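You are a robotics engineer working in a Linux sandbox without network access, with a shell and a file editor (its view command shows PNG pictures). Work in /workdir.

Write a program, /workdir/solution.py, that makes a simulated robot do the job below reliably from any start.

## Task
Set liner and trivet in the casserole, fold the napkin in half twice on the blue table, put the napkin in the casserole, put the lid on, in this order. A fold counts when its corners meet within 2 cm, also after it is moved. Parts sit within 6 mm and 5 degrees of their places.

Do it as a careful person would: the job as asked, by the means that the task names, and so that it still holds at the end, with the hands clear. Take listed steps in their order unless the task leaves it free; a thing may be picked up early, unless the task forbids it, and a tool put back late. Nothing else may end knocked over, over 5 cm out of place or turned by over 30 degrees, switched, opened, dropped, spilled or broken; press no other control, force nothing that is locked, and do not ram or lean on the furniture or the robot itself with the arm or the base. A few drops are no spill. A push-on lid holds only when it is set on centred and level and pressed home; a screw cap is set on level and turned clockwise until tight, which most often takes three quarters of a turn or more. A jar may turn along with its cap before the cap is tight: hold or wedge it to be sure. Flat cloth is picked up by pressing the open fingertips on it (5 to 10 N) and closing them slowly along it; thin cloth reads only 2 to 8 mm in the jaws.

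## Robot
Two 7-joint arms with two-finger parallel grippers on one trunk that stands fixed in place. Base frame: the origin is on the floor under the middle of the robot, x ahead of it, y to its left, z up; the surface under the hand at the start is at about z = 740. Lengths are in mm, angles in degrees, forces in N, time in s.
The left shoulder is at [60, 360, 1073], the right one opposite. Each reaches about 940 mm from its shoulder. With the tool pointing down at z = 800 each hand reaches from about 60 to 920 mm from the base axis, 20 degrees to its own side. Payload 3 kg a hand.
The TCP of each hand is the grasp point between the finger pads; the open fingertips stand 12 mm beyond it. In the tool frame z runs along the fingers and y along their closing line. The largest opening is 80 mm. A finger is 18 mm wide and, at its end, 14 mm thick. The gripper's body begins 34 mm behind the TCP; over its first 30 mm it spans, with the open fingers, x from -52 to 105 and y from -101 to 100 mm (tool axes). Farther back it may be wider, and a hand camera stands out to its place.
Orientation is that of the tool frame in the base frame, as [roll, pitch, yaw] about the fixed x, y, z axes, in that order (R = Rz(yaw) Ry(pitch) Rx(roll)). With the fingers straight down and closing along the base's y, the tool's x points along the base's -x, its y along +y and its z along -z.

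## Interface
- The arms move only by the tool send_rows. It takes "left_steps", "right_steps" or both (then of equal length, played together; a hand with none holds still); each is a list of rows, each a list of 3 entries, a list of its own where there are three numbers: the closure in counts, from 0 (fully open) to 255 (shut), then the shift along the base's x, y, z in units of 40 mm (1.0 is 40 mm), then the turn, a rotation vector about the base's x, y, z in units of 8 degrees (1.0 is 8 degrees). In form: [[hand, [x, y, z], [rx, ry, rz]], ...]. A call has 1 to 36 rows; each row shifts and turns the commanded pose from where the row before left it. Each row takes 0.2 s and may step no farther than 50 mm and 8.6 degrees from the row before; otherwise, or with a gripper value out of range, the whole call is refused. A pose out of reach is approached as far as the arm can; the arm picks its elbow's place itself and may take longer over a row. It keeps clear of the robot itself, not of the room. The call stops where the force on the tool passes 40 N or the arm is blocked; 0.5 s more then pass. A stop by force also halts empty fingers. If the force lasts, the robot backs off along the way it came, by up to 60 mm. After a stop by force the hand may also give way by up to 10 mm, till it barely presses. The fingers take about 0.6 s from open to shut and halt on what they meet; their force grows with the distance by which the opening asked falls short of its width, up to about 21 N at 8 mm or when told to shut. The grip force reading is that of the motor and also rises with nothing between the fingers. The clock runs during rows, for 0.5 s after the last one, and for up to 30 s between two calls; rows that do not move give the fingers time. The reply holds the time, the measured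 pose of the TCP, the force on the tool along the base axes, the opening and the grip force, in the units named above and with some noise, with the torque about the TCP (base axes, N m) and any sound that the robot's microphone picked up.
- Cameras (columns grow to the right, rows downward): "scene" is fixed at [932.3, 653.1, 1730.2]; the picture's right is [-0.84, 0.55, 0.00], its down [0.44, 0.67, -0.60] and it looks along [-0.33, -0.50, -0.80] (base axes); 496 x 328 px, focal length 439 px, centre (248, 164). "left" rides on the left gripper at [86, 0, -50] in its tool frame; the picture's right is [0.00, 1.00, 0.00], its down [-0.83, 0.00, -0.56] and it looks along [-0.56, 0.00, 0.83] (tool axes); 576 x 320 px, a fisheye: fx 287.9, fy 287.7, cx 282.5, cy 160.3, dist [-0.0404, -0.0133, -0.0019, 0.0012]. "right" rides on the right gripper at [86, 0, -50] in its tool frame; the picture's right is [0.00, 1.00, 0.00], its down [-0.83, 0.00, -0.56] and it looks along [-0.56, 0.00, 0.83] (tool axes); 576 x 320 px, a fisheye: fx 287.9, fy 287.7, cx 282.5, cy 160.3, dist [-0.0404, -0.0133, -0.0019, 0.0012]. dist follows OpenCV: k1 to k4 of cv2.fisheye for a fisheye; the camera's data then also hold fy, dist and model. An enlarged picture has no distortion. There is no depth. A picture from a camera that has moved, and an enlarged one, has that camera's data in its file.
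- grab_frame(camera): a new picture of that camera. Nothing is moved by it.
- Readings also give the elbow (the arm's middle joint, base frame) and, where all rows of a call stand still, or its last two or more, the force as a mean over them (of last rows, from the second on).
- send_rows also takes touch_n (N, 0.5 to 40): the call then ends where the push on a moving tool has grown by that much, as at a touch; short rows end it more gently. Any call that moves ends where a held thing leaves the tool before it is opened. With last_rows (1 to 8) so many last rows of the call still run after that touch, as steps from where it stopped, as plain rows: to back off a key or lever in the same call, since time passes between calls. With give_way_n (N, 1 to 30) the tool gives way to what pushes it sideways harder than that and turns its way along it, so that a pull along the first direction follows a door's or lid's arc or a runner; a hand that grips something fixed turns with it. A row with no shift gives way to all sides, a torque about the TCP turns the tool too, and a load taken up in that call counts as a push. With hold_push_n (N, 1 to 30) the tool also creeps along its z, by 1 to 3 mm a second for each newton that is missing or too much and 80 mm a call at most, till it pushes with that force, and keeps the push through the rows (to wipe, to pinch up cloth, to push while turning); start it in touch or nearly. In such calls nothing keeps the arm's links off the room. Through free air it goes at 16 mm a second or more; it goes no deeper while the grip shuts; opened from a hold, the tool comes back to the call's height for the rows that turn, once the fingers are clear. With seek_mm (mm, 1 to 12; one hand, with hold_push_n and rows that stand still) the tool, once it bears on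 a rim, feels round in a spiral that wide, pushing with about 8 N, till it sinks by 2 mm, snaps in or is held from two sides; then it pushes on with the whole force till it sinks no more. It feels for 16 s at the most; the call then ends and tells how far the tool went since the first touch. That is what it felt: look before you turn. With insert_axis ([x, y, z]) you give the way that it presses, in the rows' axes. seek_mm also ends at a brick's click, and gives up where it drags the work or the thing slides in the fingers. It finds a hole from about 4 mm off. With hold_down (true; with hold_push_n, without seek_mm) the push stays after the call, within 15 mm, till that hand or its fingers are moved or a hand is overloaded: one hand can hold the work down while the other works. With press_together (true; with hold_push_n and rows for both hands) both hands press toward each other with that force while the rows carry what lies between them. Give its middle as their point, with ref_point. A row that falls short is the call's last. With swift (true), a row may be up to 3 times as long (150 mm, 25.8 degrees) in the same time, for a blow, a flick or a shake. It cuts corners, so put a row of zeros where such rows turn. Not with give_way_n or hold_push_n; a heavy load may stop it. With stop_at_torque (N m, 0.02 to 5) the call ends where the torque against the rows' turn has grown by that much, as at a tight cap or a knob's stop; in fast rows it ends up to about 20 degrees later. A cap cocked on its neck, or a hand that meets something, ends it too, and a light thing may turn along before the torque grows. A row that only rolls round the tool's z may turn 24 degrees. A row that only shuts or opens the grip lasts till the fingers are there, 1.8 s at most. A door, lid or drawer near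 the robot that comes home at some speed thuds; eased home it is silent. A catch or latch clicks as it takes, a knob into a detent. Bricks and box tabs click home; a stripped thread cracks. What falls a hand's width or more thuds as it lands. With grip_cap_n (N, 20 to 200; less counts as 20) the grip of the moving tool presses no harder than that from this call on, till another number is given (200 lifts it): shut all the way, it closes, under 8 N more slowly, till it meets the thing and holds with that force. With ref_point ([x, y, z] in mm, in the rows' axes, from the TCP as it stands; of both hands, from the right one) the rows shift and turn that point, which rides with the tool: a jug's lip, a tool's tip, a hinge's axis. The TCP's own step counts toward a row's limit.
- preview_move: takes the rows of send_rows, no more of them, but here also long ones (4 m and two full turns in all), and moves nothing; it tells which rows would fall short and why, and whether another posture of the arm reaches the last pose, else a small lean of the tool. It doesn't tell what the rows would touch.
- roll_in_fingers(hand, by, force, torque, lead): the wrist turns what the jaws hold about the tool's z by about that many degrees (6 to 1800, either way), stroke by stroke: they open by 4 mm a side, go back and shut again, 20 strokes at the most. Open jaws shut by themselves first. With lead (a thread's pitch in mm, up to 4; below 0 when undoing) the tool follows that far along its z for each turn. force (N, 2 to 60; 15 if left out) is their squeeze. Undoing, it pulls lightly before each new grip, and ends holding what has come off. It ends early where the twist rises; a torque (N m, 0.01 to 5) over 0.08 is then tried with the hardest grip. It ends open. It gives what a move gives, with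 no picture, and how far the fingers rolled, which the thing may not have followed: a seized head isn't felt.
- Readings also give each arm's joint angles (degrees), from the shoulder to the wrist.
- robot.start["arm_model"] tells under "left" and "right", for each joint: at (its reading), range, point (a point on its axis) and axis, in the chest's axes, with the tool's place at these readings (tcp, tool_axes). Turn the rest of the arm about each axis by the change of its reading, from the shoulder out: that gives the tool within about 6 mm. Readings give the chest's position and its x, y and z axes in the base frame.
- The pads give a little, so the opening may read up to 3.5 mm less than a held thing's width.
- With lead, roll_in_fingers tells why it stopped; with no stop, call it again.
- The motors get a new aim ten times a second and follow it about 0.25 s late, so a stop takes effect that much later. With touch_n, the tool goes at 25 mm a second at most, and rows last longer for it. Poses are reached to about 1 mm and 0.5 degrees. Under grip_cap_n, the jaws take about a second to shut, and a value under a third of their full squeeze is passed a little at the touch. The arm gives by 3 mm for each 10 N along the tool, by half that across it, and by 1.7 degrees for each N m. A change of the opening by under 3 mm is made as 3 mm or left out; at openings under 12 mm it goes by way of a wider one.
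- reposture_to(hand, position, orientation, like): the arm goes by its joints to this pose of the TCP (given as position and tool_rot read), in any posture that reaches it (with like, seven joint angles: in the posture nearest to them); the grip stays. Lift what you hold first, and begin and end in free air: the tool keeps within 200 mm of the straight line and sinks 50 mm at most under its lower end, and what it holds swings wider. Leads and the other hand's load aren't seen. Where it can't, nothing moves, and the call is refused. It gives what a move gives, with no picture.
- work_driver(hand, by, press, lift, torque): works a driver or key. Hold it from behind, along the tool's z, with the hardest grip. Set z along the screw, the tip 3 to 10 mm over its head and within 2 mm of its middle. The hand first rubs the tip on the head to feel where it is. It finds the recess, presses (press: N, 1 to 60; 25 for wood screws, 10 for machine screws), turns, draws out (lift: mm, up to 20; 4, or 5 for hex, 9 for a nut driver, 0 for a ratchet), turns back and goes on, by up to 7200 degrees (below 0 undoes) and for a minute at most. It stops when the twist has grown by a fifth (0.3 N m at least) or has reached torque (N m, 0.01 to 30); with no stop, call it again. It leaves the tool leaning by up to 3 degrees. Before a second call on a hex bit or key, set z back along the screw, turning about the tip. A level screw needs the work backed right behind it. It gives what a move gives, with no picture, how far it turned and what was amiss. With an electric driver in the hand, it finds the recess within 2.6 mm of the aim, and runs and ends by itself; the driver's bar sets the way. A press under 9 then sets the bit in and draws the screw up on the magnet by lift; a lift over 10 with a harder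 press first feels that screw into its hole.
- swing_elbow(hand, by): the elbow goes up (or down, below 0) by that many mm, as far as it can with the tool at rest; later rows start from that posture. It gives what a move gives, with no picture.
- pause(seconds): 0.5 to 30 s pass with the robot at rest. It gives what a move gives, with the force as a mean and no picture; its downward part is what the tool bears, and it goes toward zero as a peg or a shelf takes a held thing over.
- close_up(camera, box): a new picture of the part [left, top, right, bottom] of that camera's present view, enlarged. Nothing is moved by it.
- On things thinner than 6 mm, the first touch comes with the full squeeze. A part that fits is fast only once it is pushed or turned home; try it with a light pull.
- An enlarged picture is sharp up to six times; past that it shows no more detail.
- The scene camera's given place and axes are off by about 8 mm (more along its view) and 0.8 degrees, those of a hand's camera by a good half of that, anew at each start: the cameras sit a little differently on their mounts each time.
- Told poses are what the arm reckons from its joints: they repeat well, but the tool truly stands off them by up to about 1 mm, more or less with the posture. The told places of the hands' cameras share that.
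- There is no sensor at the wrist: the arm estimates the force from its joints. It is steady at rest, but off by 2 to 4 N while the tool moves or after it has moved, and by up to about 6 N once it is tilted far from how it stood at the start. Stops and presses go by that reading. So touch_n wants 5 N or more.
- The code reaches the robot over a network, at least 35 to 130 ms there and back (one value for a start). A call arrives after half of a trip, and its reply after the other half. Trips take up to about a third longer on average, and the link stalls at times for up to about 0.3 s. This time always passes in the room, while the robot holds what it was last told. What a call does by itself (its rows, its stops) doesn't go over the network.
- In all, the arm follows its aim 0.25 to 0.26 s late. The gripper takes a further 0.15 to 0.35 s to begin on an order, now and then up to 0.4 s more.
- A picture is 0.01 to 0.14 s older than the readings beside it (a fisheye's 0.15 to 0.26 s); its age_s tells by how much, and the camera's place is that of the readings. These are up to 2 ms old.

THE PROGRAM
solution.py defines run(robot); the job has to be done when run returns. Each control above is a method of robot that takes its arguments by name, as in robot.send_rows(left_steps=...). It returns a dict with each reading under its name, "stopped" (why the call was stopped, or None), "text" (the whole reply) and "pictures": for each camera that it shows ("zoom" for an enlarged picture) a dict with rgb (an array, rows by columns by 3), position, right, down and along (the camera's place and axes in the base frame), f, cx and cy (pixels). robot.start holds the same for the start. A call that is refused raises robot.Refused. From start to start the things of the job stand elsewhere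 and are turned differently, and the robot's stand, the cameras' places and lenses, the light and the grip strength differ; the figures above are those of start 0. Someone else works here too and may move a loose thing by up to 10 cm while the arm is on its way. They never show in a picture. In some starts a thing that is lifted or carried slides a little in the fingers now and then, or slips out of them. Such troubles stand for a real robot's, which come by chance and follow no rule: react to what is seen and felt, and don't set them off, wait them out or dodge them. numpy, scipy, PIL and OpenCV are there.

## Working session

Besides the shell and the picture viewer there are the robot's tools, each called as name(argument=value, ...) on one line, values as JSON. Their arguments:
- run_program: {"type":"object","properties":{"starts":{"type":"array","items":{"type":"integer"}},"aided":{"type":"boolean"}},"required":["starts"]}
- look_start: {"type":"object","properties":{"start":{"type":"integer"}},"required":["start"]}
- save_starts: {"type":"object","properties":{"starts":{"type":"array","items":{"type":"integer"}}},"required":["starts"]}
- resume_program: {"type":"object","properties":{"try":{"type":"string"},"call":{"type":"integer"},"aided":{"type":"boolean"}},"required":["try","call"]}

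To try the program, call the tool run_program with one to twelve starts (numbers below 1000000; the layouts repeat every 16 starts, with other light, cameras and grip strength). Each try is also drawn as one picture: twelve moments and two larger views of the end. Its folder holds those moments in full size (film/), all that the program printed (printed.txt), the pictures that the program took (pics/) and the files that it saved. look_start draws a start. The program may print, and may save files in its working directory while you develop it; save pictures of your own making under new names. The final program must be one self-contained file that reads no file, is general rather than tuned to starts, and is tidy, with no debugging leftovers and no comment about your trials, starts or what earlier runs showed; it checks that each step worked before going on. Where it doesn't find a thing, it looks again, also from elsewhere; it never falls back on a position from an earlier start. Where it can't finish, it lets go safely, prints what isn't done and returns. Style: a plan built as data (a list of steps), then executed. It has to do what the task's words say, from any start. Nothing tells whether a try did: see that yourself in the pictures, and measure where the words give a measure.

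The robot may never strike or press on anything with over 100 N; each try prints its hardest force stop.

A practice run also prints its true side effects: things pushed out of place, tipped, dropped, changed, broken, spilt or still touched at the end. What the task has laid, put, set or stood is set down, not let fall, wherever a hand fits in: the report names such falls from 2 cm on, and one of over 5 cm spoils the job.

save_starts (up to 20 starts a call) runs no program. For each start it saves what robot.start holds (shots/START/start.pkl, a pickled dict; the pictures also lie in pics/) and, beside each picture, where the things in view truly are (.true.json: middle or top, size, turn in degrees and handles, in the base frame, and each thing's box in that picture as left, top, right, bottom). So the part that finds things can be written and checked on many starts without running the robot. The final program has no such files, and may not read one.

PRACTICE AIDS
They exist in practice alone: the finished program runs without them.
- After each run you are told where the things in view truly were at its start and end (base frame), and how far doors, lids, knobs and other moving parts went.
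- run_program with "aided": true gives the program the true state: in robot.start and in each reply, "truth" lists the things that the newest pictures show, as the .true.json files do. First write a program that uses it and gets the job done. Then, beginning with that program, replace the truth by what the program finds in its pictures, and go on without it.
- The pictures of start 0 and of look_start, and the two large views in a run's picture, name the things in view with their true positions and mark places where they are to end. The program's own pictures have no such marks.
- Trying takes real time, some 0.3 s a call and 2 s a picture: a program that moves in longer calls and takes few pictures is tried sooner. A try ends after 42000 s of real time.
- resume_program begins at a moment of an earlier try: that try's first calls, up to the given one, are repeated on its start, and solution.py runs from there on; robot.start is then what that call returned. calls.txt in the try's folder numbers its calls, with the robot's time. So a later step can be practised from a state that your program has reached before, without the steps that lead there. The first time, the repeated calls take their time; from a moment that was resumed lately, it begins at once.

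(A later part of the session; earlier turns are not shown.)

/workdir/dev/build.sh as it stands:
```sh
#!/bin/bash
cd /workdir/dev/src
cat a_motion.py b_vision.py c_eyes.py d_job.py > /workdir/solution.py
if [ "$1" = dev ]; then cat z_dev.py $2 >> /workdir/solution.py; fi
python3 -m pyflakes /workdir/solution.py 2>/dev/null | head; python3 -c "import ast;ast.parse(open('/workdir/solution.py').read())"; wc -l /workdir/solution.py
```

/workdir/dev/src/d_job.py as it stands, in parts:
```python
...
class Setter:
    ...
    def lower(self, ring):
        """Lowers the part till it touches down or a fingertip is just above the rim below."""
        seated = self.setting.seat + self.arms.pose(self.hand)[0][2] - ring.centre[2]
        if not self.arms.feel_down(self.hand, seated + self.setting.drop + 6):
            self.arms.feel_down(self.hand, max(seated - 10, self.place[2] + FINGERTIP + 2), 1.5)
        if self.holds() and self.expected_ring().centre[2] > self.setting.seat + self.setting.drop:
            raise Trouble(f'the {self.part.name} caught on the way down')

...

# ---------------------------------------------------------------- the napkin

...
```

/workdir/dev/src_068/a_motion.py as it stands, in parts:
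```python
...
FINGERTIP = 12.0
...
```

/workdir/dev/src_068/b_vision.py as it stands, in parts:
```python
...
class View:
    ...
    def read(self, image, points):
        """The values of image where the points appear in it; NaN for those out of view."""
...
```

```bash
cd /workdir/dev && cat src/b_vision.py src/c_eyes.py
```

```text
# ---------------------------------------------------------------- pictures

TABLE_COLOUR = np.array([0.72, 0.86, 1.0])
CLOTH_Z = TABLE_Z + 2


def colour_gains(rgb):
    """Gains that give the table, the bluest large area of a picture, its usual colour."""
    pixels = cv2.GaussianBlur(rgb, (0, 0), 1.5).reshape(-1, 3).astype(float)
    pixels = pixels[pixels.min(1) > 25]
    warmth = pixels[:, 0] / pixels[:, 2]
    table = np.median(pixels[warmth < np.percentile(warmth, 30)], axis=0)
    return TABLE_COLOUR / table * table[2]


def mounted(picture, mount):
    """The camera's place and axes, corrected by a shift and a turn in its own axes."""
    told = np.array([picture['right'], picture['down'], picture['along']], float)
    return picture['position'] + mount[:3] @ told, turn(mount[3:], 1) @ told


class View:
    """A hand camera's picture, sorted by colour, that can be read at points of the room."""

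    def __init__(self, picture, gains, mount):
        self.picture = picture
        self.eye, self.axes = mounted(picture, mount)
        rgb = cv2.GaussianBlur(picture['rgb'].astype(np.float32), (0, 0), 0.6) * gains
        red, green, blue = np.moveaxis(rgb, -1, 0) + 2
        self.area = {'red': red > 1.4 * green,
                     'yellow': (green - blue > 0.13 * (red + green + blue) + 6) & (red < 1.4 * green),
                     'steel': (red > 0.87 * blue) & (red < 1.25 * green) & (green < 1.25 * blue),
                     'blue': red < 0.82 * blue}
        self.contrast = {'red': red - 1.15 * green, 'steel': rgb.min(-1)}

    def read(self, image, points):
        """The values of image where the points appear in it; NaN for those out of view."""
        lens = self.picture
        x, y, z = np.moveaxis((points - self.eye) @ self.axes.T, -1, 0)
        side = np.hypot(x, y) + 1e-9
        angle = np.arctan2(side, z)
        bent = angle * np.polyval([*lens['dist'][::-1], 1], angle ** 2) / side
        where = [lens['cy'] + lens['fy'] * bent * y - 0.5, lens['cx'] + lens['f'] * bent * x - 0.5]
        values = ndimage.map_coordinates(image.astype(np.float32), where, order=1, cval=np.nan)
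        return np.where(angle < np.radians(62), values, np.nan)


def grid(centre, half, step):
    """A level square of points."""
    span = np.arange(-half, half + step / 2, step)
    return centre + np.stack(np.meshgrid(span, span, 0.0, indexing='ij'), -1)[:, :, 0]


def meet(eye, rays, point, normal=UP):
    """Where rays from eye meet a plane."""
    return eye + rays * ((point - eye) @ normal / (rays @ normal))[..., None]


# ---------------------------------------------------------------- round things

Part = namedtuple('Part', 'name colour radius height')
CASSEROLE = Part('casserole', 'red', 124.0, 56.0)
LINER = Part('liner', 'steel', 116.0, 54.0)
TRIVET = Part('trivet', 'steel', 105.0, 20.0)
LID = Part('lid', 'red', 120.0, 10.0)
NAPKIN = Part('napkin', 'yellow', 130.0, CLOTH_Z - TABLE_Z)
KNOB = Part('lid', 'steel', 19.5, 46.0)
CASSEROLE_FOOT = Part('casserole', 'red', 118.0, 0.0)
SPOKES = 180


class Ring(namedtuple('Ring', 'centre normal', defaults=[UP])):
    """The pose of a part's rim."""

    @property
    def tilt(self):
        return np.degrees(np.arccos(min(self.normal[2], 1)))

    def spokes(self, count):
        angles = np.linspace(0, 2 * np.pi, count, endpoint=False)
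        return np.column_stack([np.cos(angles), np.sin(angles), 0 * angles]) @ swing(UP, self.normal).T


def match_outline(view, part, guess, reach):
    """The ring near guess at which the part's colour ends best, and the share of it that does."""
    step = max(reach / 55, 2)
    centres = grid(guess.centre, reach, step).reshape(-1, 1, 3)
    spokes, area = guess.spokes(36), view.area[part.colour]
    inside = view.read(area, centres + spokes * (part.radius - 1.5 - step / 2))
    outside = centres + spokes * (part.radius + 2 + step / 2)
    beyond = np.fmin(view.read(area, outside), view.read(area, outside - guess.normal * part.height))
    ends = inside * (1 - beyond)
    share = np.nansum(ends, 1) / np.maximum(np.isfinite(ends).sum(1), 20)
    share = ndimage.gaussian_filter(share.reshape(2 * [int(np.sqrt(len(share)))]), 0.5).ravel()
    best = guess._replace(centre=centres[share.argmax(), 0])
    return match_outline(view, part, best, 3 * step) if step > 2 else (best, share.max())


def rim_rays(view, part, ring, span):
    """Rays to the sharpest edge within span of the ring, wherever there is one."""
    spokes, radii = ring.spokes(SPOKES), part.radius + np.arange(-span - 2, span + 2.1, 0.2)
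    profile = view.read(view.contrast[part.colour], ring.centre + spokes[:, None] * radii[:, None])
    drop = np.nan_to_num(-ndimage.gaussian_filter1d(profile, 3, axis=1, order=1)[:, 9:-9] / 0.2)
    peak = drop.argmax(1)
    found = (drop.max(1) > 2) & (peak > 0) & (peak < drop.shape[1] - 1)
    return (ring.centre + spokes * radii[peak + 9, None] - view.eye)[found]


def fit_rim(views, part, ring, spans, level=True):
    """Fits the ring to the rim's edge; also gives the share of the rim that lies on an edge.

    A level ring keeps its height; any other is free to rise and tilt.
    """
    def moved(x):
        _, dx, dy, dz, roll, pitch = np.pad(x, (0, 6 - len(x)))
        return Ring(ring.centre + [dx, dy, dz], turn([roll, pitch, 0], 1) @ ring.normal)

    def misfit(x):
        centre, normal = moved(x)
        radii = [np.linalg.norm(meet(view.eye, r, centre, normal) - centre, axis=1) for view, r in zip(views, rays)]
        return np.append(np.concatenate(radii) - part.radius - x[0], np.full(3, 0.3 * x[0]))

    for span in spans:
        rays = [rim_rays(view, part, ring, span) for view in views]
        if min(map(len, rays)) < SPOKES / 6:
            return ring, 0.0
        most = np.array([2.5, 12, 12, 12, 8, 8])[:3 if level else 6]
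        fit = least_squares(misfit, 0 * most, bounds=(-most, most), loss='cauchy', f_scale=span / 5, xtol=1e-3)
        ring = moved(fit.x)
    rays = [rim_rays(view, part, ring, 5) for view in views]
    return ring, (np.abs(misfit(fit.x[:1])) < 1).sum() / SPOKES / len(views)


def fit_level_rim(view, part, guess):
    """Fits a level rim that is within about 5 mm of the guess, keeping clear of other edges."""
    starts = [guess] + [guess + 2.5 * heading(angle) for angle in range(0, 360, 60)]
    return max((fit_rim([view], part, Ring(start), (3, 2.5)) for start in starts), key=lambda fit: fit[1])


def find_level_rim(view, part, near, support=0.45):
    """The middle of a level rim at the height of near and within 130 mm of it, or None."""
    ring, share = match_outline(view, part, Ring(near), 130)
    ring, seen = fit_level_rim(view, part, ring.centre)
    return ring.centre if share > 0.4 and seen > support else None


def fit_loose_rim(views, part, guess):
    """Fits a rim that may be some way off the guess in place, height and tilt."""
    shifts = [np.zeros(3)] + [12 * way * sign for way in np.eye(3) for sign in (1, -1)]
    leans = [np.eye(3)] + [turn(heading(angle), 9) for angle in range(0, 360, 90)]
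    fits = []
    for lean in leans:
        for shift in shifts:
            start = Ring(guess.centre + shift, lean @ guess.normal)
            fits.append(fit_rim(views, part, start, (9, 6, 4, 2.5), level=False))
            if fits[-1][1] > 0.5:
                return fits[-1]
    return max(fits, key=lambda fit: fit[1])


def find_fallen_rim(views, part, near, prop):
    """The rim of a part that lies within 100 mm of near, at any height and tilted to or from prop, or None."""
    spots = grid(at(near, TABLE_Z + part.height), 100, 4).reshape(-1, 1, 3)
    outward = (spots - prop) * [1, 1, 0] / (apart(spots, prop)[..., None] + 1e-9)
    forward, sideways, _ = Ring(near).spokes(30).T[..., None]
    images = [ndimage.gaussian_filter(view.contrast[part.colour], 1.5) for view in views]
    guesses = []
    for tilt in np.radians(range(-30, 41, 5)):
        spokes = forward * (outward * np.cos(tilt) - UP * np.sin(tilt)) + sideways * np.cross(UP, outward)
        for rise in range(0, 70, 8):
            inside, outside = (spots + UP * rise + spokes * (part.radius + off) for off in (-2.5, 3.5))
            drops = [view.read(image, inside) - view.read(image, outside) for view, image in zip(views, images)]
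            score = np.nansum(np.clip(drops, 0, 15), (0, 2))
            best = score.argmax()
            normal = UP * np.cos(tilt) + outward[best, 0] * np.sin(tilt)
            guesses.append((score[best], Ring(spots[best, 0] + UP * rise, normal)))
    guesses.sort(key=lambda guess: -guess[0])
    fits = [fit_rim(views, part, ring, (6, 4, 2.5), level=False) for _, ring in guesses[:8]]
    ring, support = max(fits, key=lambda fit: fit[1])
    return ring if support > 0.63 else None


def count_holes(view, centre):
    """The number of small dark spots around centre: the trivet has them, the liner's floor has none."""
    points = grid(centre, 90, 1)
    grey = np.nan_to_num(view.read(view.contrast['steel'], points))
    spots, _ = ndimage.label((grey < 0.7 * ndimage.grey_closing(grey, 13)) & (apart(points, centre) < 75))
    return np.sum(np.bincount(spots.ravel())[1:] >= 4)


# ---------------------------------------------------------------- cloth

def cloth_area(view, near, reach, step):
    """A level grid, and its largest patch of yellow with the stripes between."""
    points = grid(near, reach, step)
    yellow = ndimage.binary_opening(view.read(view.area['yellow'], points) > 0.5, np.ones((3, 3)))
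    labels, count = ndimage.label(ndimage.maximum_filter(yellow, int(28 / step)))
    if count == 0:
        return points, yellow
    return points, yellow & (labels == np.bincount(labels[yellow]).argmax())


class Cloth(namedtuple('Cloth', 'centre line width length')):
    """A cloth's outline: its width lies along the bearing line, its length at right angles."""

    def measures(self, width, length):
        return abs(self.width - width) < 18 and abs(self.length - length) < 18


def find_cloth(view, near, line):
    """The outline of the cloth, with the axis nearest to line as its own, or None."""
    points, cloth = cloth_area(view, near, 260, 0.8)
    if cloth.sum() * 0.8 ** 2 < 4000:
        return None
    points = points[cloth]
    box = cv2.boxPoints(cv2.minAreaRect(points[:, :2].astype(np.float32)))
    line += (bearing(box[1] - box[0]) - line + 45) % 90 - 45
    corners = []
    for quarter in range(4):
        outward = heading(line + 45 + 90 * quarter)
        out = points @ outward
        corners.append(points[out > out.max() - 1.5].mean(0) + outward * 1.5)
    a, b, c, d = corners
    width, length = (a + d - b - c) / 2, (a + b - c - d) / 2
    line = bearing(width + turn(UP, -90) @ length)
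    return Cloth(np.mean(corners, axis=0), line, np.linalg.norm(width), np.linalg.norm(length))


def cloth_ends(view, position, line):
    """How far the cloth reaches behind and ahead of the fingers at position."""
    ahead, along = np.arange(-175, 175, 0.5), np.arange(-18, 19.0)
    points = at(position, CLOTH_Z + 1) + ahead[:, None, None] * heading(line + 90) + along[:, None] * heading(line)
    reached = ahead[(view.read(view.area['yellow'], points) > 0.5).sum(1) >= 3]
    return np.array([-reached.min(), reached.max()]) if len(reached) else np.zeros(2)


def table_edge(view, near):
    """The x at which the table begins."""
    points = grid(at(near, TABLE_Z), 320, 2)
    labels, _ = ndimage.label(ndimage.binary_opening(view.read(view.area['blue'], points) > 0.5, np.ones((5, 5))))
    table = labels == np.bincount(labels[labels > 0], minlength=1).argmax()
    return points[int(np.percentile(table.argmax(0)[table.any(0)], 20)), 0, 0]


def check_middles(view, near):
    """The middles of the yellow checks of the flat napkin, the largest check first."""
    points, cloth = cloth_area(view, near, 230, 0.8)
    labels, count = ndimage.label(cloth)
    checks = sorted((points[labels == k + 1] for k in range(count)), key=len, reverse=True)
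    return np.array([check.mean(0) for check in checks if len(check) > 100]).reshape(-1, 3)


def fit_mount(views, near):
    """The camera's mount error under which all views put the napkin's checks at the same places.

    Also gives by how much they still disagree.
    """
    seen = [check_middles(view, near) for view in views]
    if min(map(len, seen)) < 12:
        return np.zeros(6), np.inf
    pattern = max(seen, key=len)
    rays = np.full((len(views), len(pattern), 3), np.nan)
    for row, view, middles in zip(rays, views, seen):
        gaps = apart((middles - middles[0])[:, None], pattern - pattern[0])
        close = gaps.min(1) < 8
        row[gaps.argmin(1)[close]] = (middles[close] - view.eye) @ view.axes.T
    usable = np.isfinite(rays[..., 0])

    def scatter(mount):
        cameras = [mounted(view.picture, mount) for view in views]
        places = np.array([meet(eye, row @ axes, near) for row, (eye, axes) in zip(rays, cameras)])
        return (places - np.nanmean(places, 0))[usable][:, :2].ravel()

    fit = least_squares(scatter, np.zeros(6), loss='soft_l1', f_scale=0.4)
    return fit.x, np.percentile(np.abs(fit.fun), 85)


# ---------------------------------------------------------------- looking

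CAMERA = np.array([86.0, 0.0, -50.0])
LOOKING_LEAN = -27.0
SURVEY = [(hand, np.array([x, SIDE[hand] * y, TABLE_Z]))
          for x, y in ((570, 330), (830, 100), (450, 80), (820, 380), (450, 380)) for hand in HANDS]

# Where the left camera aims from the napkin's middle, from what height and with what yaw.
CALIBRATION_VIEWS = [((0, 130, 0), 440, 0), ((0, 0, 0), 350, 0), ((-110, 0, 0), 400, -85),
                     ((0, 130, 0), 440, -170), ((0, 0, 0), 340, -170)]

# Where the left camera stands to look at a part that the other hand holds, and at one that has fallen.
SIDE_VIEWS = [(-100, 280, 260), (130, 250, 300)]
FALLEN_VIEWS = [(-140, 20, 330), (50, 160, 330)]


def mirrored(vector, hand):
    """A vector given for the left hand, for either."""
    return np.multiply(vector, [1.0, SIDE[hand], 1.0])


class Eyes:
    """Finds things with the hand cameras and remembers where they were last seen."""

    def __init__(self, arms):
        self.arms = arms
        self.gains = {}
        self.mount = {hand: np.zeros(6) for hand in HANDS}
        self.top = {part: TABLE_Z + part.height for part in (CASSEROLE, LINER, TRIVET, LID, NAPKIN)}
        self.places = {}
        self.doubted = {}
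        self.table_edge = None

    def views(self, hands):
        self.arms.robot.pause(seconds=0.5)
        views = []
        for hand in hands:
            picture = self.arms.robot.grab_frame(camera=hand)['pictures'][hand]
            if hand not in self.gains:
                self.gains[hand] = colour_gains(picture['rgb'])
            views.append(View(picture, self.gains[hand], self.mount[hand]))
        return views

    def look(self, hand, target, offset, yaw):
        """Looks at target from target + offset, or from as near to there as the arm gets."""
        homeward = unit(at(shoulder(hand) - target - offset, 0))
        for pull in range(0, 400, 20):
            eye = target + offset + pull * homeward
            rot = swing(-UP, unit(target - eye)) @ tool(yaw, LOOKING_LEAN)
            position = eye - rot @ CAMERA
            if reach_left(hand, position, rot) > 20:
                break
        self.arms.travel(hand, position, rot, 80)
        return self.views([hand])[0]

    def look_down(self, hand, target, height, yaw=0.0):
        self.arms.make_way(hand, target)
        return self.look(hand, target, UP * height, yaw)

    def look_from_side(self, hand, target):
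        return [self.look(hand, target, mirrored(offset, hand), -90 * SIDE[hand]) for offset in SIDE_VIEWS]

    def survey(self, *parts):
        """Looks over the table from one spot after another till these things are found."""
        best = dict.fromkeys(parts, 0.5)
        for hand, spot in SURVEY:
            view = self.look_down(hand, spot, 450)
            for part in parts:
                near = at(spot, self.top[part])
                if part is NAPKIN:
                    points, cloth = cloth_area(view, near, 440, 3)
                    place, share = points[cloth].sum(0) / max(cloth.sum(), 1), cloth.sum() / 1000
                else:
                    (place, _), share = match_outline(view, part, Ring(near), 440)
                if share > best[part]:
                    best[part], self.places[part] = share, place
            if min(best.values()) > 0.75:
                return
        for part in parts:
            if part not in self.places:
                raise Trouble(f'the {part.name} is not to be seen')

    def locate(self, part, measure):
        """Measures a thing from right above it; looks around if it is not where it was.

        measure(hand, near) gives the thing's middle, or None, and what else it found.
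        """
        for _ in range(4):
            if part not in self.places:
                self.survey(part)
            near = self.places.pop(part)
            centre, found = measure(nearer_hand(near), near)
            if centre is not None:
                self.places[part] = centre
                if apart(centre, near) < 30:
                    return found
        raise Trouble(f'the {part.name} is not to be found')

    def locate_rim(self, part):
        def measure(hand, near):
            centre = find_level_rim(self.look_down(hand, near, 330, -60 * SIDE[hand]), part, near)
            return centre, centre
        return self.locate(part, measure)

    def locate_fallen(self, hand, part, near, prop):
        """The rim of a part that has fallen at near and rests on the thing at prop, or else None."""
        target = at(near, prop[2])
        self.arms.make_way(hand, target)
        views = [self.look(hand, target, mirrored(offset, hand), -60 * SIDE[hand]) for offset in FALLEN_VIEWS]
        ring = find_fallen_rim(views, part, near, prop)
        return ring if ring is not None and ring.centre[2] > TABLE_Z + part.height + 6 else None

    def locate_cloth(self, line, height=400):
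        def measure(hand, near):
            view = self.look_down(hand, near, height, line - 180 * (hand == 'left'))
            if self.table_edge is None:
                self.table_edge = table_edge(view, near)
            cloth = find_cloth(view, near, line)
            return cloth and cloth.centre, cloth
        return self.locate(NAPKIN, measure)

    def seen_twice(self, part, centre):
        """Notes a place that a close look did not bear out; tells whether it was the same last time."""
        last, self.doubted[part] = self.doubted.get(part), centre
        return last is not None and apart(last, centre) < 3

    def calibrate(self, hand):
        """Finds how the hand's camera really sits from several views of the flat napkin."""
        near = self.locate_cloth(90).centre
        views = [self.look_down(hand, near + mirrored(aim, hand), height, yaw * SIDE[hand])
                 for aim, height, yaw in CALIBRATION_VIEWS]
        mount, scatter = fit_mount(views, near)
        if scatter > 0.9:
            raise Trouble(f'the views of the {hand} camera disagree')
        self.mount[hand] = mount
```

```bash
cd /workdir/dev && cat src/z_dev.py; cat fs.py; python3 fs.py 080
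```

```text
# ---- development logging
import traceback
np.set_printoptions(precision=1, suppress=True, linewidth=200)
TRUTH = {}
LOG = open('log.txt', 'w')
NAMES = {'casserole': 'casserole', 'liner': 'steel liner', 'trivet': 'steel trivet', 'lid': 'casserole lid', 'napkin': 'napkin'}
NOW = {'t': 0, 'n': 0}
def log(*a):
    print('%5.0f #%d' % (NOW['t'], NOW['n']), *a, file=LOG, flush=True)
def true(part):
    return TRUTH.get(NAMES[part.name], {})
class Spy:
    def __init__(s, robot):
        s.r = robot; s.start = robot.start; s.Refused = robot.Refused; s.take(robot.start)
    def take(s, r):
        for t in r.get('truth') or []:
            if 'centre' in t:
                if t['name'] == 'casserole' and t['name'] in TRUTH and apart(t['centre'], TRUTH['casserole']['centre']) > 1.5: log('   CASSEROLE MOVED', np.subtract(t['centre'], TRUTH['casserole']['centre']))
                TRUTH[t['name']] = t
        if 't' in r: NOW['t'] = r['t']
    def __getattr__(s, name):
        def call(**k):
            t0 = NOW['t']
            try: r = getattr(s.r, name)(**k)
            except s.Refused as e:
                log('   REFUSED', name, k.get('hand'), np.round(k.get('position', 0)), str(e)[:150]); raise
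            NOW['n'] += 1; s.take(r)
            if name == 'reposture_to': log('   posture', k['hand'], np.round(k['position']), np.round(r[k['hand'] + '_joint angles']), np.round(r[k['hand'] + '_elbow']), 'dt %.1f' % (r['t'] - t0))
            st = r.get('stopped')
            if st and 'changed by as much' not in st: log('   STOP', st[:st.find(';')][:95], *[np.round(r[h + k]).astype(int).tolist() for k in ('_position', '_contact_force' if 'force' in st else '_joint angles') for h in HANDS])
            elif not st:
                for line in r['text'].split('\n'):
                    if 'out of reach' in line: log('   SHORT', line[:5], line[58:170], *[np.round(r[h + k]).astype(int).tolist() for k in ('_position', '_joint angles') for h in HANDS])
                    if 'thud' in line or 'click' in line: log('   SOUND', line[:150])
            return r
        return call
def after(owner, name, show):
    f = getattr(owner, name) if owner else globals()[name]
    def g(*a, **k):
        r = f(*a, **k)
        try: show(r, *a, **k)
        except Exception: log('LOGERR', traceback.format_exc()[-300:])
        return r
    setattr(owner, name, g) if owner else globals().__setitem__(name, g)
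def err(part, c):
    return (c - true(part)['centre'])[:2] if true(part) else ''
def own():
    return np.array(true(NAPKIN)['own_corners'])
def spread():
    C = own(); return round(max(np.linalg.norm(a - b) for a in C for b in C))
after(Eyes, 'survey', lambda r, e, *parts: log('survey', *['%s %s' % (p.name, err(p, e.places[p])) for p in parts]))
after(None, 'fit_mount', lambda r, *a: log('mount', r[0][:3], (r[0][3:] * 10), 'scatter %.2f' % r[1]))
after(None, 'find_level_rim', lambda r, v, part, near, support=0: log(' rim', part.name, 'close' if support else '', None if r is None else err(part, r), 'su %.2f' % FIT[0][1]))
after(None, 'table_edge', lambda r, *a: log(' edge', r))
def show_loose(r, views, part, guess):
    ring, su = r; t = true(part)
    mid = ring.centre - ring.normal * (part.height / 2 if part is not LID else -13)
    log(' held', part.name, 'off guess', ring.centre - guess.centre, 'tilt %.1f su %.2f' % (ring.tilt, su), *(['err', mid - t['centre'], 'true tilt', t['tilt']] if t else []))
after(None, 'fit_loose_rim', show_loose)
after(Setter, 'take', lambda r, s, *a: log(' picked', s.part.name, s.hand, s.arms.width(s.hand), s.arms.pose(s.hand)[0], 'yaw %.0f' % yaw_of(s.hand, s.arms.pose(s.hand)[1])))
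def show_low(r, s, ring):
    t = None
    log(' lowered', s.part.name, s.arms.state[s.hand + '_contact_force'], 'z', s.arms.pose(s.hand)[0][2], bool(s.arms.state['stopped']), 'above seat %.1f' % (s.expected_ring().centre[2] - s.setting.seat), *([np.subtract(t['centre'], true(CASSEROLE)['centre']), t['tilt']] if t else []))
after(Setter, 'lower', show_low)
def show_fit(r, view, part, seat):
    log('  seatfit', part.name, (r[0].centre - seat)[:2], 'su %.2f' % r[1], *([np.subtract(true(part)['centre'], true(CASSEROLE)['centre']), true(part)['tilt']] if true(part) else []))
after(Setter, 'seated', lambda r, s: log(' seated', s.part.name, r, 'su %.2f' % FIT[0][1], (FIT[0][0].centre - s.place)[:2], *([np.subtract(true(s.part)['centre'], true(CASSEROLE)['centre']), true(s.part)['tilt']] if true(s.part) else [])))
FIT = [0]
after(None, 'fit_level_rim', lambda r, *a: FIT.__setitem__(0, r))
after(Setter, 'draw_near', lambda r, s, c: log(' drew', c, s.arms.pose(s.hand)[0]))
def show_cloth(c, view, near, line):
    if c is None: return log(' cloth none')
    o = []
    if true(NAPKIN):
        F = np.array([heading(c.line), heading(c.line + 90)]).T; K = (np.array(true(NAPKIN)['corners']) - c.centre) @ F
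        o = ['box', np.r_[K.min(0), K.max(0)][[0, 2, 1, 3]].round(), 'own', str(((own() - c.centre) @ F).round().astype(int).tolist()).replace(' ', ''), 'S', spread(), 'top', true(NAPKIN)['top_z'] - 740]
    log(' cloth', c.centre[:2].round(), 'line %.1f %.0fx%.0f' % (c.line, c.width, c.length), *o)
after(None, 'find_cloth', show_cloth)
after(Folder, 'slide', lambda r, f, c, s: log(' slid', s[:2]))
Folder.widths = lambda f: np.array([f.arms.width(h) for h in HANDS])
CS = []
ENDS = []
after(None, 'cloth_ends', lambda r, *a: ENDS.append(r))
def show_still(r, f, cloth):
    if true(NAPKIN): CS[:] = [own()]
    log(' extent', np.round([*ENDS[-2], ENDS[-1][0]]).astype(int), 'w', f.widths(), r)
after(Folder, 'still_there', show_still)
def show_uneven(r, f, line):
    o = ['drawn']
    if true(NAPKIN) and CS:
        e = heading(line + 90); C0 = CS[0]; d = (C0 - own()) @ e * np.sign((C0 - C0.mean(0)) @ e)
        o = ['drawn', d.round().astype(int)[[0, 1, 3, 2]]]
    log(' extent', np.round([*ENDS[-2], *ENDS[-1]]).astype(int), 'w', f.widths(), *o)
after(Folder, 'unevenness', show_uneven)
after(None, 'count_holes', lambda r, *a: log(' holes', r))
after(Folder, 'scoop', lambda r, f, *c: log(' scoop', f.widths()))
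_release = Folder.release
def release(f, pair, *a):
    log(' release', f.widths()); _release(f, pair, *a)
after(Arms, 'grip', lambda r, a, hands, w: w == 22 and log('  opened', *[a.state[h + '_contact_force'] for h in HANDS]))
SU = []
after(None, 'fit_rim', lambda r, *a, **k: SU.append(round(r[1], 2)))
def show_fallen(ring, views, part, near, prop):
    t = true(part); o = []
    if ring is not None and t: o = ['err', ring.centre - ring.normal * (part.height / 2 if part is not LID else -13) - t['centre'], 'tilt %.1f' % ring.tilt]
    log(' fallen', part.name, 'near', near[:2].round(), 'prop', prop.round(), 'true', t.get('centre'), t.get('tilt'), 'su', max(SU[-8:]), *o)
after(None, 'find_fallen_rim', show_fallen)
Folder.release = release
_carry = carry_out
def carry_out(job, step):
    log('==', step.title); return _carry(job, step)
after(Job, 'clear_hands', lambda r, j: log('!! trouble'))
_run = run
def run(robot):
    _run(Spy(robot)); log('end')
import glob,sys,re
for r in [a for a in sys.argv[1:] if a!='-v']:
    for f in sorted(glob.glob(f'/workdir/runs/{r}_start*/log.txt'),key=lambda f:int(re.findall(r'start(\d+)',f)[0])):
        out=[re.findall(r'start(\d+)',f)[0]+':']; on=False; want=False
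        for l in open(f):
            l=re.sub(r'\s+',' ',l).replace('. ',' ').replace('.]',']').replace('[ ','[').replace(' ]',']')
            if 'in half again' in l: on=True
            if '== put the lid' in l: on=False
            if not on: continue
            if ' variant' in l: out.append('\n   V'+l.split('variant ')[1].strip().replace(' ','/'))
            if ' cloth' in l and 'own' in l and not want and int(re.findall(r'S (\d+)',l)[0])>200:
                o=eval(re.findall(r'own (\S+)',l)[0]); out.append('e%d,%d l%d,%d'%(o[0][0],o[1][0],o[3][1]-o[0][1],o[2][1]-o[1][1]))
            if ' extent' in l and 'drawn' not in l and '-v' not in sys.argv: continue
            if ' extent' in l: out.append(l.split('extent ')[1].strip().replace(' ',',').replace(',w,',' w').replace(',drawn,',' d') if '[40,40' not in l else '')
            if 'regrasp' in l: out.append('RE'+l.split('regrasp ')[1].replace('variant ','').replace(' ','')[:6])
            if '!!' in l: out.append('!!')
            if ' release' in l: want=True; out.append('r'+l.split('release ')[1].strip().replace(' ',','))
            if ' scoop' in l: out.append('| sc'+l.split('scoop ')[1].strip().replace(' ',','))
            if want and ' cloth' in l:
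                want=False; out.append(re.findall(r'\d+x\d+',l)[0] if 'x' in l else 'none')
                if 'own' in l:
                    o=eval(re.findall(r'own (\S+)',l)[0]); S=int(re.findall(r'S (\d+)',l)[0])
                    out.append('S%d'%S+str([[p[0]-o[0][0],p[1]-o[0][1]] for p in o[1:]]).replace(' ',''))
        print(*out)
158: e-60,-58 l0,-1 [121,122,109,114] w[2.6,2.2] d[18,21,19,21] r[2.6,2.2] 125x128 S12[[3,7],[-3,11],[-4,3]] | sc[2.6,4.2] r[2.6,4.2] 126x127 S6[[3,1],[-2,5],[-2,2]]
159: e-61,-57 l-2,-1 [114,122,110,114] w[2.4,2.3] d[19,20,21,20] r[2.4,2.3] 126x128 S16[[7,0],[-4,12],[-4,1]] | sc[2.3,3.7] r[2.2,3.3] 124x126 S13[[8,0],[-1,9],[-2,3]]
168: e-60,-57 l0,0 [120,122,108,112] w[2.7,2.3] d[18,22,18,22] r[2.7,2.3] 127x128 S13[[7,3],[-3,11],[-5,4]] | sc[2.7,3.9] r[2.7,2.7] 125x127 S10[[4,6],[-3,9],[-2,2]]
169: e-59,-57 l-1,-2 [128,124,114,111] w[2.5,1.8] d[11,17,22,20] !! e-64,-56 l-4,-4 [106,125,108,114] w[2.5,1.8] d[14,15,19,19] !! e-66,-52 l-7,-8 [112,123,110,116] w[2.2,1.8] d[13,14,17,17] !! e-67,-52 l-10,-10 [111,125,110,116] w[2.2,1.9] d[11,16,18,17] !! e-67,-54 l-10,-10 [112,126,112,116] w[2.2,1.8] d[12,14,18,15] !! e-67,-55 l-10,-12 [115,120,112,114] w[2.2,1.9] d[10,17,19,28] !! e-67,-45 l-10,-18 !! e-68,-45 l-10,-18 [120,116,108,112] w[2.5,3.8] d[20,23,18,28] r[2.4,3.8] 125x127 S43[[26,-22],[-6,7],[1,-7]] | sc[2.1,3.4] r[2.1,3.1] 128x123 S40[[25,-23],[-3,4],[0,-6]]
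170: e-58,-58 l0,0 [122,120,109,114] w[2.9,2.4] d[21,18,21,19] r[2.9,2.4] 127x128 S12[[5,4],[-3,12],[-5,2]] | sc[2.6,2.9] r[2.6,2.9] 126x126 S9[[2,4],[-3,8],[-1,1]]
171: e-60,-58 l0,0 [120,123,108,112] w[2.2,2.2] d[20,20,20,20] r[2.2,2.2] 126x129 S12[[6,3],[-3,12],[-3,2]] | sc[2.1,3.5] r[2.1,3.4] 125x127 S13[[2,1],[-7,11],[-2,1]]
172: e-62,-56 l-2,-2 [116,122,108,112] w[2.4,2.1] d[20,20,23,19] !! e-64,-63 l-1,6 [112,117,110,110] w[4.5,3] d[18,11,19,16] r[4.5,3] 127x128 S11[[8,4],[0,10],[-3,1]] | sc[2.4,3.3] r[2.4,3.3] 126x126 S6[[4,3],[1,5],[0,1]]
173: e-59,-58 l0,0 [121,118,104,109] w[2.2,2.3] d[20,24,23,25] r[2.2,2.3] 125x127 S9[[5,2],[-2,8],[-4,2]] | sc[2,2.7] r[2,2.7] 124x126 S7[[3,2],[-1,6],[-2,2]]
174: e-60,-55 l-1,-2 [120,124,109,112] w[2.2,2.2] d[18,21,19,21] r[2.2,2.2] 126x129 S14[[7,3],[-4,13],[-4,3]] | sc[2.2,3.4] r[2.2,3.1] 124x127 S11[[3,2],[-5,10],[-5,5]]
175: e-60,-57 l0,-1 [120,121,108,112] w[2.3,2.3] d[21,19,22,20] r[2.3,2.3] 127x128 S12[[7,3],[-2,11],[-3,2]] | sc[2.3,3.1] r[2.3,2.7] 125x124 S8[[7,0],[4,2],[0,1]]
176: e-60,-58 l-1,0 [122,124,106,114] w[2.6,1.9] d[21,21,23,20] !! e-63,-63 l0,7 [111,122,98,112] w[2.6,2.9] d[34,11,34,16] !! e-66,-62 l-2,4 [110,124,110,112] w[2.6,1.9] d[21,10,20,15] !! e-65,-61 l-4,1 [110,123,103,112] w[2.6,1.9] d[24,12,26,15] !! e-66,-59 l-6,0 [110,122,108,98] w[4.8,2.2] d[22,26,21,28] r[4.5,2.2] 125x129 S28[[3,3],[-17,21],[-3,-3]] | sc[2.2,3.2] r[2.2,3.2] 124x127 S21[[2,3],[-14,15],[-7,2]]
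177: e-60,-56 l-1,-1 [127,126,110,111] w[2.3,1.7] d[14,16,22,19] !! e-64,-55 l-2,-4 [116,128,109,110] w[4.6,1.7] d[16,18,18,21] !! e-63,-57 l-1,-4 [116,132,112,110] w[2.3,1.7] d[16,16,16,16] !! e-63,-57 l0,-4 [116,126,110,110] w[2.3,1.7] d[18,16,19,16] !! e-64,-57 l-2,-4 [112,129,111,110] w[2.3,1.7] d[16,15,18,16] !! e-65,-55 l-2,-5 [112,128,110,110] w[2.3,1.7] d[22,13,22,12] !! e-65,-57 l-1,-4 [112,115,111,102] w[2.6,9.2] d[23,18,24,21] !! e-64,-56 l-2,-7 [116,126,114,105] w[7.9,9.2] d[23,14,23,16] !! e-66,-55 l-6,-10 [110,116,110,104] w[2.3,4] d[22,19,25,20] r[2.3,4] 124x131 S26[[16,3],[0,24],[0,-1]] | sc[3,2.6] r[3,2.6] 122x123 S20[[4,2],[-7,18],[-5,6]]
```

```bash
cd /workdir/dev && cp -r src src_080 && python3 - <<'E'
new=open('src/d_job.py').read(); old=open('src_068/d_job.py').read()
k='# ---------------------------------------------------------------- the napkin'
s=new[:new.index(k)]+old[old.index(k):]
s=s.replace("self.place[2] + FINGERTIP + 2)","self.place[2] + FINGERTIP + 2.5)")
open('src/d_job.py','w').write(s)
E
diff src/d_job.py src_068/d_job.py; ./build.sh dev
```

```text
30,31c30,31
< # far it may still be above its seat when the hand lets go. The liner and the trivet leave no
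< # room for a finger beside them, so the outer fingertip stops over the rim below. The trivet
---
> # far it may still be above its seat when the hand touches down. The liner and the trivet leave no
> # room for a finger beside them, so the outer fingertip comes down on the rim below. The trivet
34c34
< LINER_IN = Setting(LINER, CASSEROLE, TABLE_Z + 62, LINER, rim_grips(180, -90, 0, 108.5, 8.5), 33, (1, 6), 12, 25)
---
> LINER_IN = Setting(LINER, CASSEROLE, TABLE_Z + 62, LINER, rim_grips(180, -90, 0, 108.5, 10), 33, (1, 6), 12, 25)
195d194
<         """Lowers the part till it touches down or a fingertip is just above the rim below."""
198c197
<             self.arms.feel_down(self.hand, max(seated - 10, self.place[2] + FINGERTIP + 2.5), 1.5)
---
>             self.arms.feel_down(self.hand, seated - 10, 1.5)
1368 /workdir/solution.py
```

run_program(starts=[169,172,176,177,178,179,180,181,182,183,184,185], aided=true)

```text
start 169: the program ran to its end; ended at 534 s after 284 calls; force stops 0; side effects: none; picture: runs/081_start169/film.png
truly, at the start (base frame, mm): casserole middle [550.0, -176.0, 768.0], turned 177.0 degrees; steel liner middle [523.0, -487.0, 767.0], turned -179.0 degrees; steel trivet middle [671.0, 474.0, 750.0], turned 165.0 degrees; napkin middle [570.0, 138.0, 741.0], its own corners [[434.0, 258.0, 741.0], [455.0, 0.0, 743.0], [706.0, 17.0, 743.0], [692.0, 275.0, 742.0]], 100% lying open; blue table top [750.0, 0.0, 740.0], turned -90.0 degrees; casserole top [550.0, -176.0, 756.0], turned 177.0 degrees; casserole lid middle [912.0, -101.0, 763.0], turned 67.0 degrees
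truly, at the end (base frame, mm): casserole middle [550.0, -176.0, 768.0], turned 177.0 degrees; steel liner middle [552.0, -176.0, 775.0], turned -179.0 degrees; steel trivet middle [552.0, -174.0, 762.0], turned 165.0 degrees; blue table top [750.0, 0.0, 740.0], turned -90.0 degrees; casserole lid middle [552.0, -177.0, 817.0], turned 67.0 degrees
Done.

start 172: the program ran to its end; ended at 523 s after 288 calls; force stops 0; side effects: none; picture: runs/081_start172/film.png
truly, at the start (base frame, mm): casserole middle [582.0, -53.0, 768.0], turned -93.0 degrees; steel liner middle [595.0, -346.0, 767.0], turned -103.0 degrees; steel trivet middle [665.0, 528.0, 750.0], turned 135.0 degrees; napkin middle [494.0, 243.0, 741.0], its own corners [[365.0, 370.0, 741.0], [371.0, 112.0, 742.0], [623.0, 115.0, 743.0], [623.0, 373.0, 742.0]], 100% lying open; blue table top [700.0, 100.0, 740.0], turned -90.0 degrees; casserole top [582.0, -53.0, 756.0], turned -93.0 degrees; casserole lid middle [894.0, 166.0, 763.0], turned 124.0 degrees
truly, at the end (base frame, mm): casserole middle [583.0, -53.0, 768.0], turned -93.0 degrees; steel liner middle [583.0, -52.0, 775.0], turned -101.0 degrees; blue table top [700.0, 100.0, 740.0], turned -90.0 degrees; casserole lid middle [583.0, -50.0, 817.0], turned 124.0 degrees
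set the liner in the casserole: the liner has been moved
Done.

start 176: the program ran to its end; ended at 544 s after 295 calls; force stops 0; side effects: none; picture: runs/081_start176/film.png
truly, at the start (base frame, mm): casserole middle [498.0, -149.0, 768.0], turned -96.0 degrees; steel liner middle [669.0, -461.0, 767.0], turned -122.0 degrees; steel trivet middle [554.0, 423.0, 750.0], turned 29.0 degrees; napkin middle [500.0, 133.0, 741.0], its own corners [[367.0, 257.0, 741.0], [380.0, -2.0, 742.0], [632.0, 8.0, 743.0], [626.0, 267.0, 742.0]], 100% lying open; blue table top [700.0, 0.0, 740.0], turned -90.0 degrees; casserole top [498.0, -149.0, 756.0], turned -96.0 degrees; casserole lid middle [856.0, 51.0, 763.0], turned -134.0 degrees
truly, at the end (base frame, mm): casserole middle [497.0, -149.0, 768.0], turned -96.0 degrees; steel liner middle [499.0, -148.0, 775.0], turned -125.0 degrees; steel trivet middle [498.0, -147.0, 762.0], turned 28.0 degrees; blue table top [700.0, 0.0, 740.0], turned -90.0 degrees; casserole lid middle [498.0, -149.0, 817.0], turned -134.0 degrees
put the lid on: the lid has been moved
Done.

start 177: the program ran to its end; ended at 510 s after 278 calls; force stops 0; side effects: none; picture: runs/081_start177/film.png
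truly, at the start (base frame, mm): casserole middle [540.0, -216.0, 768.0], turned -106.0 degrees; steel liner middle [477.0, -517.0, 767.0], turned -87.0 degrees; steel trivet middle [647.0, 397.0, 750.0], turned 77.0 degrees; napkin middle [520.0, 88.0, 741.0], its own corners [[384.0, 208.0, 741.0], [405.0, -50.0, 743.0], [656.0, -33.0, 743.0], [642.0, 225.0, 742.0]], 100% lying open; blue table top [700.0, -50.0, 740.0], turned -90.0 degrees; casserole top [540.0, -216.0, 756.0], turned -106.0 degrees; casserole lid middle [857.0, 0.0, 763.0], turned 103.0 degrees
truly, at the end (base frame, mm): casserole middle [538.0, -216.0, 768.0], turned -105.0 degrees; steel liner middle [540.0, -216.0, 775.0], turned -86.0 degrees; steel trivet middle [541.0, -215.0, 762.0], turned 79.0 degrees; blue table top [700.0, -50.0, 740.0], turned -90.0 degrees; casserole lid middle [542.0, -217.0, 817.0], turned 103.0 degrees
set the liner in the casserole: the liner has been moved
Done.

start 178: the program ran to its end; ended at 542 s after 304 calls; force stops 0; side effects: none; picture: runs/081_start178/film.png
truly, at the start (base frame, mm): casserole middle [496.0, -159.0, 768.0], turned -91.0 degrees; steel liner middle [523.0, -466.0, 767.0], turned -34.0 degrees; steel trivet middle [578.0, 430.0, 750.0], turned -170.0 degrees; napkin middle [520.0, 138.0, 741.0], its own corners [[384.0, 258.0, 741.0], [405.0, 0.0, 743.0], [656.0, 17.0, 743.0], [642.0, 275.0, 742.0]], 100% lying open; blue table top [700.0, 0.0, 740.0], turned -90.0 degrees; casserole top [496.0, -159.0, 756.0], turned -91.0 degrees; casserole lid middle [844.0, 65.0, 763.0], turned 87.0 degrees
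truly, at the end (base frame, mm): casserole middle [495.0, -159.0, 768.0], turned -91.0 degrees; steel liner middle [496.0, -159.0, 775.0], turned -38.0 degrees; blue table top [700.0, 0.0, 740.0], turned -90.0 degrees; casserole lid middle [497.0, -158.0, 817.0], turned 87.0 degrees
set the liner in the casserole: the liner has been moved
Done.

start 179: the program ran to its end; ended at 550 s after 314 calls; force stops 0; side effects: none; picture: runs/081_start179/film.png
truly, at the start (base frame, mm): casserole middle [482.0, -195.0, 768.0], turned -89.0 degrees; steel liner middle [469.0, -516.0, 767.0], turned 132.0 degrees; steel trivet middle [603.0, 375.0, 750.0], turned 15.0 degrees; napkin middle [520.0, 88.0, 741.0], its own corners [[384.0, 208.0, 741.0], [405.0, -50.0, 743.0], [656.0, -33.0, 743.0], [642.0, 225.0, 742.0]], 100% lying open; blue table top [700.0, -50.0, 740.0], turned -90.0 degrees; casserole top [482.0, -195.0, 756.0], turned -89.0 degrees; casserole lid middle [850.0, -39.0, 763.0], turned 21.0 degrees
truly, at the end (base frame, mm): casserole middle [481.0, -195.0, 768.0], turned -90.0 degrees; steel liner middle [483.0, -195.0, 775.0], turned 130.0 degrees; steel trivet middle [483.0, -194.0, 762.0], turned 9.0 degrees; blue table top [700.0, -50.0, 740.0], turned -90.0 degrees; casserole lid middle [482.0, -196.0, 817.0], turned 21.0 degrees
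set the liner in the casserole: the liner has been moved
set the trivet in the liner: stopped in row 4 (left hand): the held thing left the tool; the commanded pose is now the measured one
Done.

start 180: the program ran to its end; ended at 504 s after 280 calls; force stops 0; side effects: none; picture: runs/081_start180/film.png
truly, at the start (base frame, mm): casserole middle [492.0, -195.0, 768.0], turned -94.0 degrees; steel liner middle [550.0, -504.0, 767.0], turned 64.0 degrees; steel trivet middle [501.0, 405.0, 750.0], turned -61.0 degrees; napkin middle [520.0, 88.0, 741.0], its own corners [[384.0, 208.0, 741.0], [405.0, -50.0, 743.0], [656.0, -33.0, 743.0], [642.0, 225.0, 742.0]], 100% lying open; blue table top [700.0, -50.0, 740.0], turned -90.0 degrees; casserole top [492.0, -195.0, 756.0], turned -94.0 degrees; casserole lid middle [867.0, 42.0, 763.0], turned 65.0 degrees
truly, at the end (base frame, mm): casserole middle [492.0, -195.0, 768.0], turned -94.0 degrees; blue table top [700.0, -50.0, 740.0], turned -90.0 degrees; casserole lid middle [493.0, -194.0, 817.0], turned 65.0 degrees
set the liner in the casserole: the liner has been moved
Done.

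start 181: the program ran to its end; ended at 551 s after 306 calls; force stops 0; side effects: none; picture: runs/081_start181/film.png
truly, at the start (base frame, mm): casserole middle [504.0, -244.0, 768.0], turned 90.0 degrees; steel liner middle [544.0, -521.0, 767.0], turned -10.0 degrees; steel trivet middle [439.0, 422.0, 750.0], turned -20.0 degrees; napkin middle [520.0, 88.0, 741.0], its own corners [[384.0, 208.0, 741.0], [405.0, -50.0, 743.0], [656.0, -33.0, 743.0], [642.0, 225.0, 742.0]], 100% lying open; blue table top [700.0, -50.0, 740.0], turned -90.0 degrees; casserole top [504.0, -244.0, 756.0], turned 90.0 degrees; casserole lid middle [821.0, 22.0, 763.0], turned -107.0 degrees
truly, at the end (base frame, mm): casserole middle [503.0, -244.0, 768.0], turned 90.0 degrees; steel liner middle [503.0, -243.0, 775.0], turned -8.0 degrees; steel trivet middle [503.0, -242.0, 762.0], turned -23.0 degrees; napkin middle [503.0, -247.0, 759.0], its own corners [[544.0, -325.0, 760.0], [544.0, -322.0, 758.0], [534.0, -326.0, 757.0], [533.0, -330.0, 761.0]], 28% lying open; blue table top [700.0, -50.0, 740.0], turned -90.0 degrees; casserole lid middle [503.0, -242.0, 817.0], turned -106.0 degrees
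fold the napkin in half again: the pinch did not gather all layers evenly
Done.

start 182: the program ran to its end; ended at 508 s after 275 calls; force stops 0; side effects: none; picture: runs/081_start182/film.png
truly, at the start (base frame, mm): casserole middle [582.0, -172.0, 768.0], turned -90.0 degrees; steel liner middle [608.0, -474.0, 767.0], turned -161.0 degrees; steel trivet middle [627.0, 426.0, 750.0], turned 124.0 degrees; napkin middle [520.0, 138.0, 741.0], its own corners [[384.0, 258.0, 741.0], [405.0, 0.0, 743.0], [656.0, 17.0, 743.0], [642.0, 275.0, 742.0]], 100% lying open; blue table top [700.0, 0.0, 740.0], turned -90.0 degrees; casserole top [582.0, -172.0, 756.0], turned -90.0 degrees; casserole lid middle [879.0, 20.0, 763.0], turned -102.0 degrees
truly, at the end (base frame, mm): casserole middle [581.0, -172.0, 768.0], turned -90.0 degrees; steel liner middle [581.0, -172.0, 775.0], turned -158.0 degrees; steel trivet middle [582.0, -171.0, 762.0], turned 126.0 degrees; napkin middle [584.0, -173.0, 759.0], its own corners [[634.0, -245.0, 760.0], [631.0, -243.0, 758.0], [627.0, -246.0, 757.0], [634.0, -245.0, 762.0]], 27% lying open; blue table top [700.0, 0.0, 740.0], turned -90.0 degrees; casserole top [581.0, -172.0, 756.0], turned -90.0 degrees; casserole lid middle [582.0, -172.0, 817.0], turned -101.0 degrees
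Done.

start 183: the program ran to its end; ended at 536 s after 288 calls; force stops 0; side effects: none; picture: runs/081_start183/film.png
truly, at the start (base frame, mm): casserole middle [624.0, -66.0, 768.0], turned -89.0 degrees; steel liner middle [652.0, -336.0, 767.0], turned -5.0 degrees; steel trivet middle [688.0, 542.0, 750.0], turned 50.0 degrees; napkin middle [620.0, 238.0, 741.0], its own corners [[484.0, 358.0, 741.0], [505.0, 100.0, 743.0], [756.0, 117.0, 743.0], [742.0, 375.0, 742.0]], 100% lying open; blue table top [800.0, 100.0, 740.0], turned -90.0 degrees; casserole top [624.0, -66.0, 756.0], turned -89.0 degrees; casserole lid middle [902.0, 143.0, 763.0], turned 89.0 degrees
truly, at the end (base frame, mm): casserole middle [623.0, -66.0, 768.0], turned -89.0 degrees; blue table top [800.0, 100.0, 740.0], turned -90.0 degrees; casserole lid middle [624.0, -66.0, 817.0], turned 88.0 degrees
Done.

start 184: the program ran to its end; ended at 472 s after 262 calls; force stops 0; side effects: none; picture: runs/081_start184/film.png
truly, at the start (base frame, mm): casserole middle [494.0, -245.0, 768.0], turned -91.0 degrees; steel liner middle [493.0, -565.0, 767.0], turned -121.0 degrees; steel trivet middle [643.0, 386.0, 750.0], turned 94.0 degrees; napkin middle [482.0, 34.0, 741.0], its own corners [[349.0, 157.0, 741.0], [363.0, -101.0, 742.0], [615.0, -90.0, 743.0], [607.0, 168.0, 742.0]], 100% lying open; blue table top [700.0, -100.0, 740.0], turned -90.0 degrees; casserole top [494.0, -245.0, 756.0], turned -91.0 degrees; casserole lid middle [822.0, 41.0, 763.0], turned 1.0 degrees
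truly, at the end (base frame, mm): casserole middle [494.0, -245.0, 768.0], turned -91.0 degrees; steel liner middle [495.0, -245.0, 775.0], turned -121.0 degrees; steel trivet middle [495.0, -244.0, 762.0], turned 97.0 degrees; napkin middle [495.0, -250.0, 758.0], its own corners [[531.0, -329.0, 760.0], [530.0, -326.0, 758.0], [525.0, -330.0, 757.0], [528.0, -331.0, 761.0]], 27% lying open; blue table top [700.0, -100.0, 740.0], turned -90.0 degrees; casserole lid middle [496.0, -243.0, 817.0], turned 2.0 degrees
Done.

start 185: the program ran to its end; ended at 489 s after 261 calls; force stops 0; side effects: none; picture: runs/081_start185/film.png
truly, at the start (base frame, mm): casserole middle [550.0, -176.0, 768.0], turned 177.0 degrees; steel liner middle [523.0, -487.0, 767.0], turned -179.0 degrees; steel trivet middle [671.0, 473.0, 750.0], turned 165.0 degrees; napkin middle [570.0, 138.0, 741.0], its own corners [[434.0, 258.0, 741.0], [455.0, 0.0, 743.0], [706.0, 17.0, 743.0], [692.0, 275.0, 742.0]], 100% lying open; blue table top [750.0, 0.0, 740.0], turned -90.0 degrees; casserole top [550.0, -176.0, 756.0], turned 177.0 degrees; casserole lid middle [912.0, -101.0, 763.0], turned 67.0 degrees
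truly, at the end (base frame, mm): casserole middle [550.0, -176.0, 768.0], turned 177.0 degrees; steel liner middle [552.0, -176.0, 775.0], turned -180.0 degrees; steel trivet middle [552.0, -175.0, 762.0], turned 163.0 degrees; blue table top [750.0, 0.0, 740.0], turned -90.0 degrees; casserole lid middle [552.0, -177.0, 817.0], turned 67.0 degrees
Done.
```

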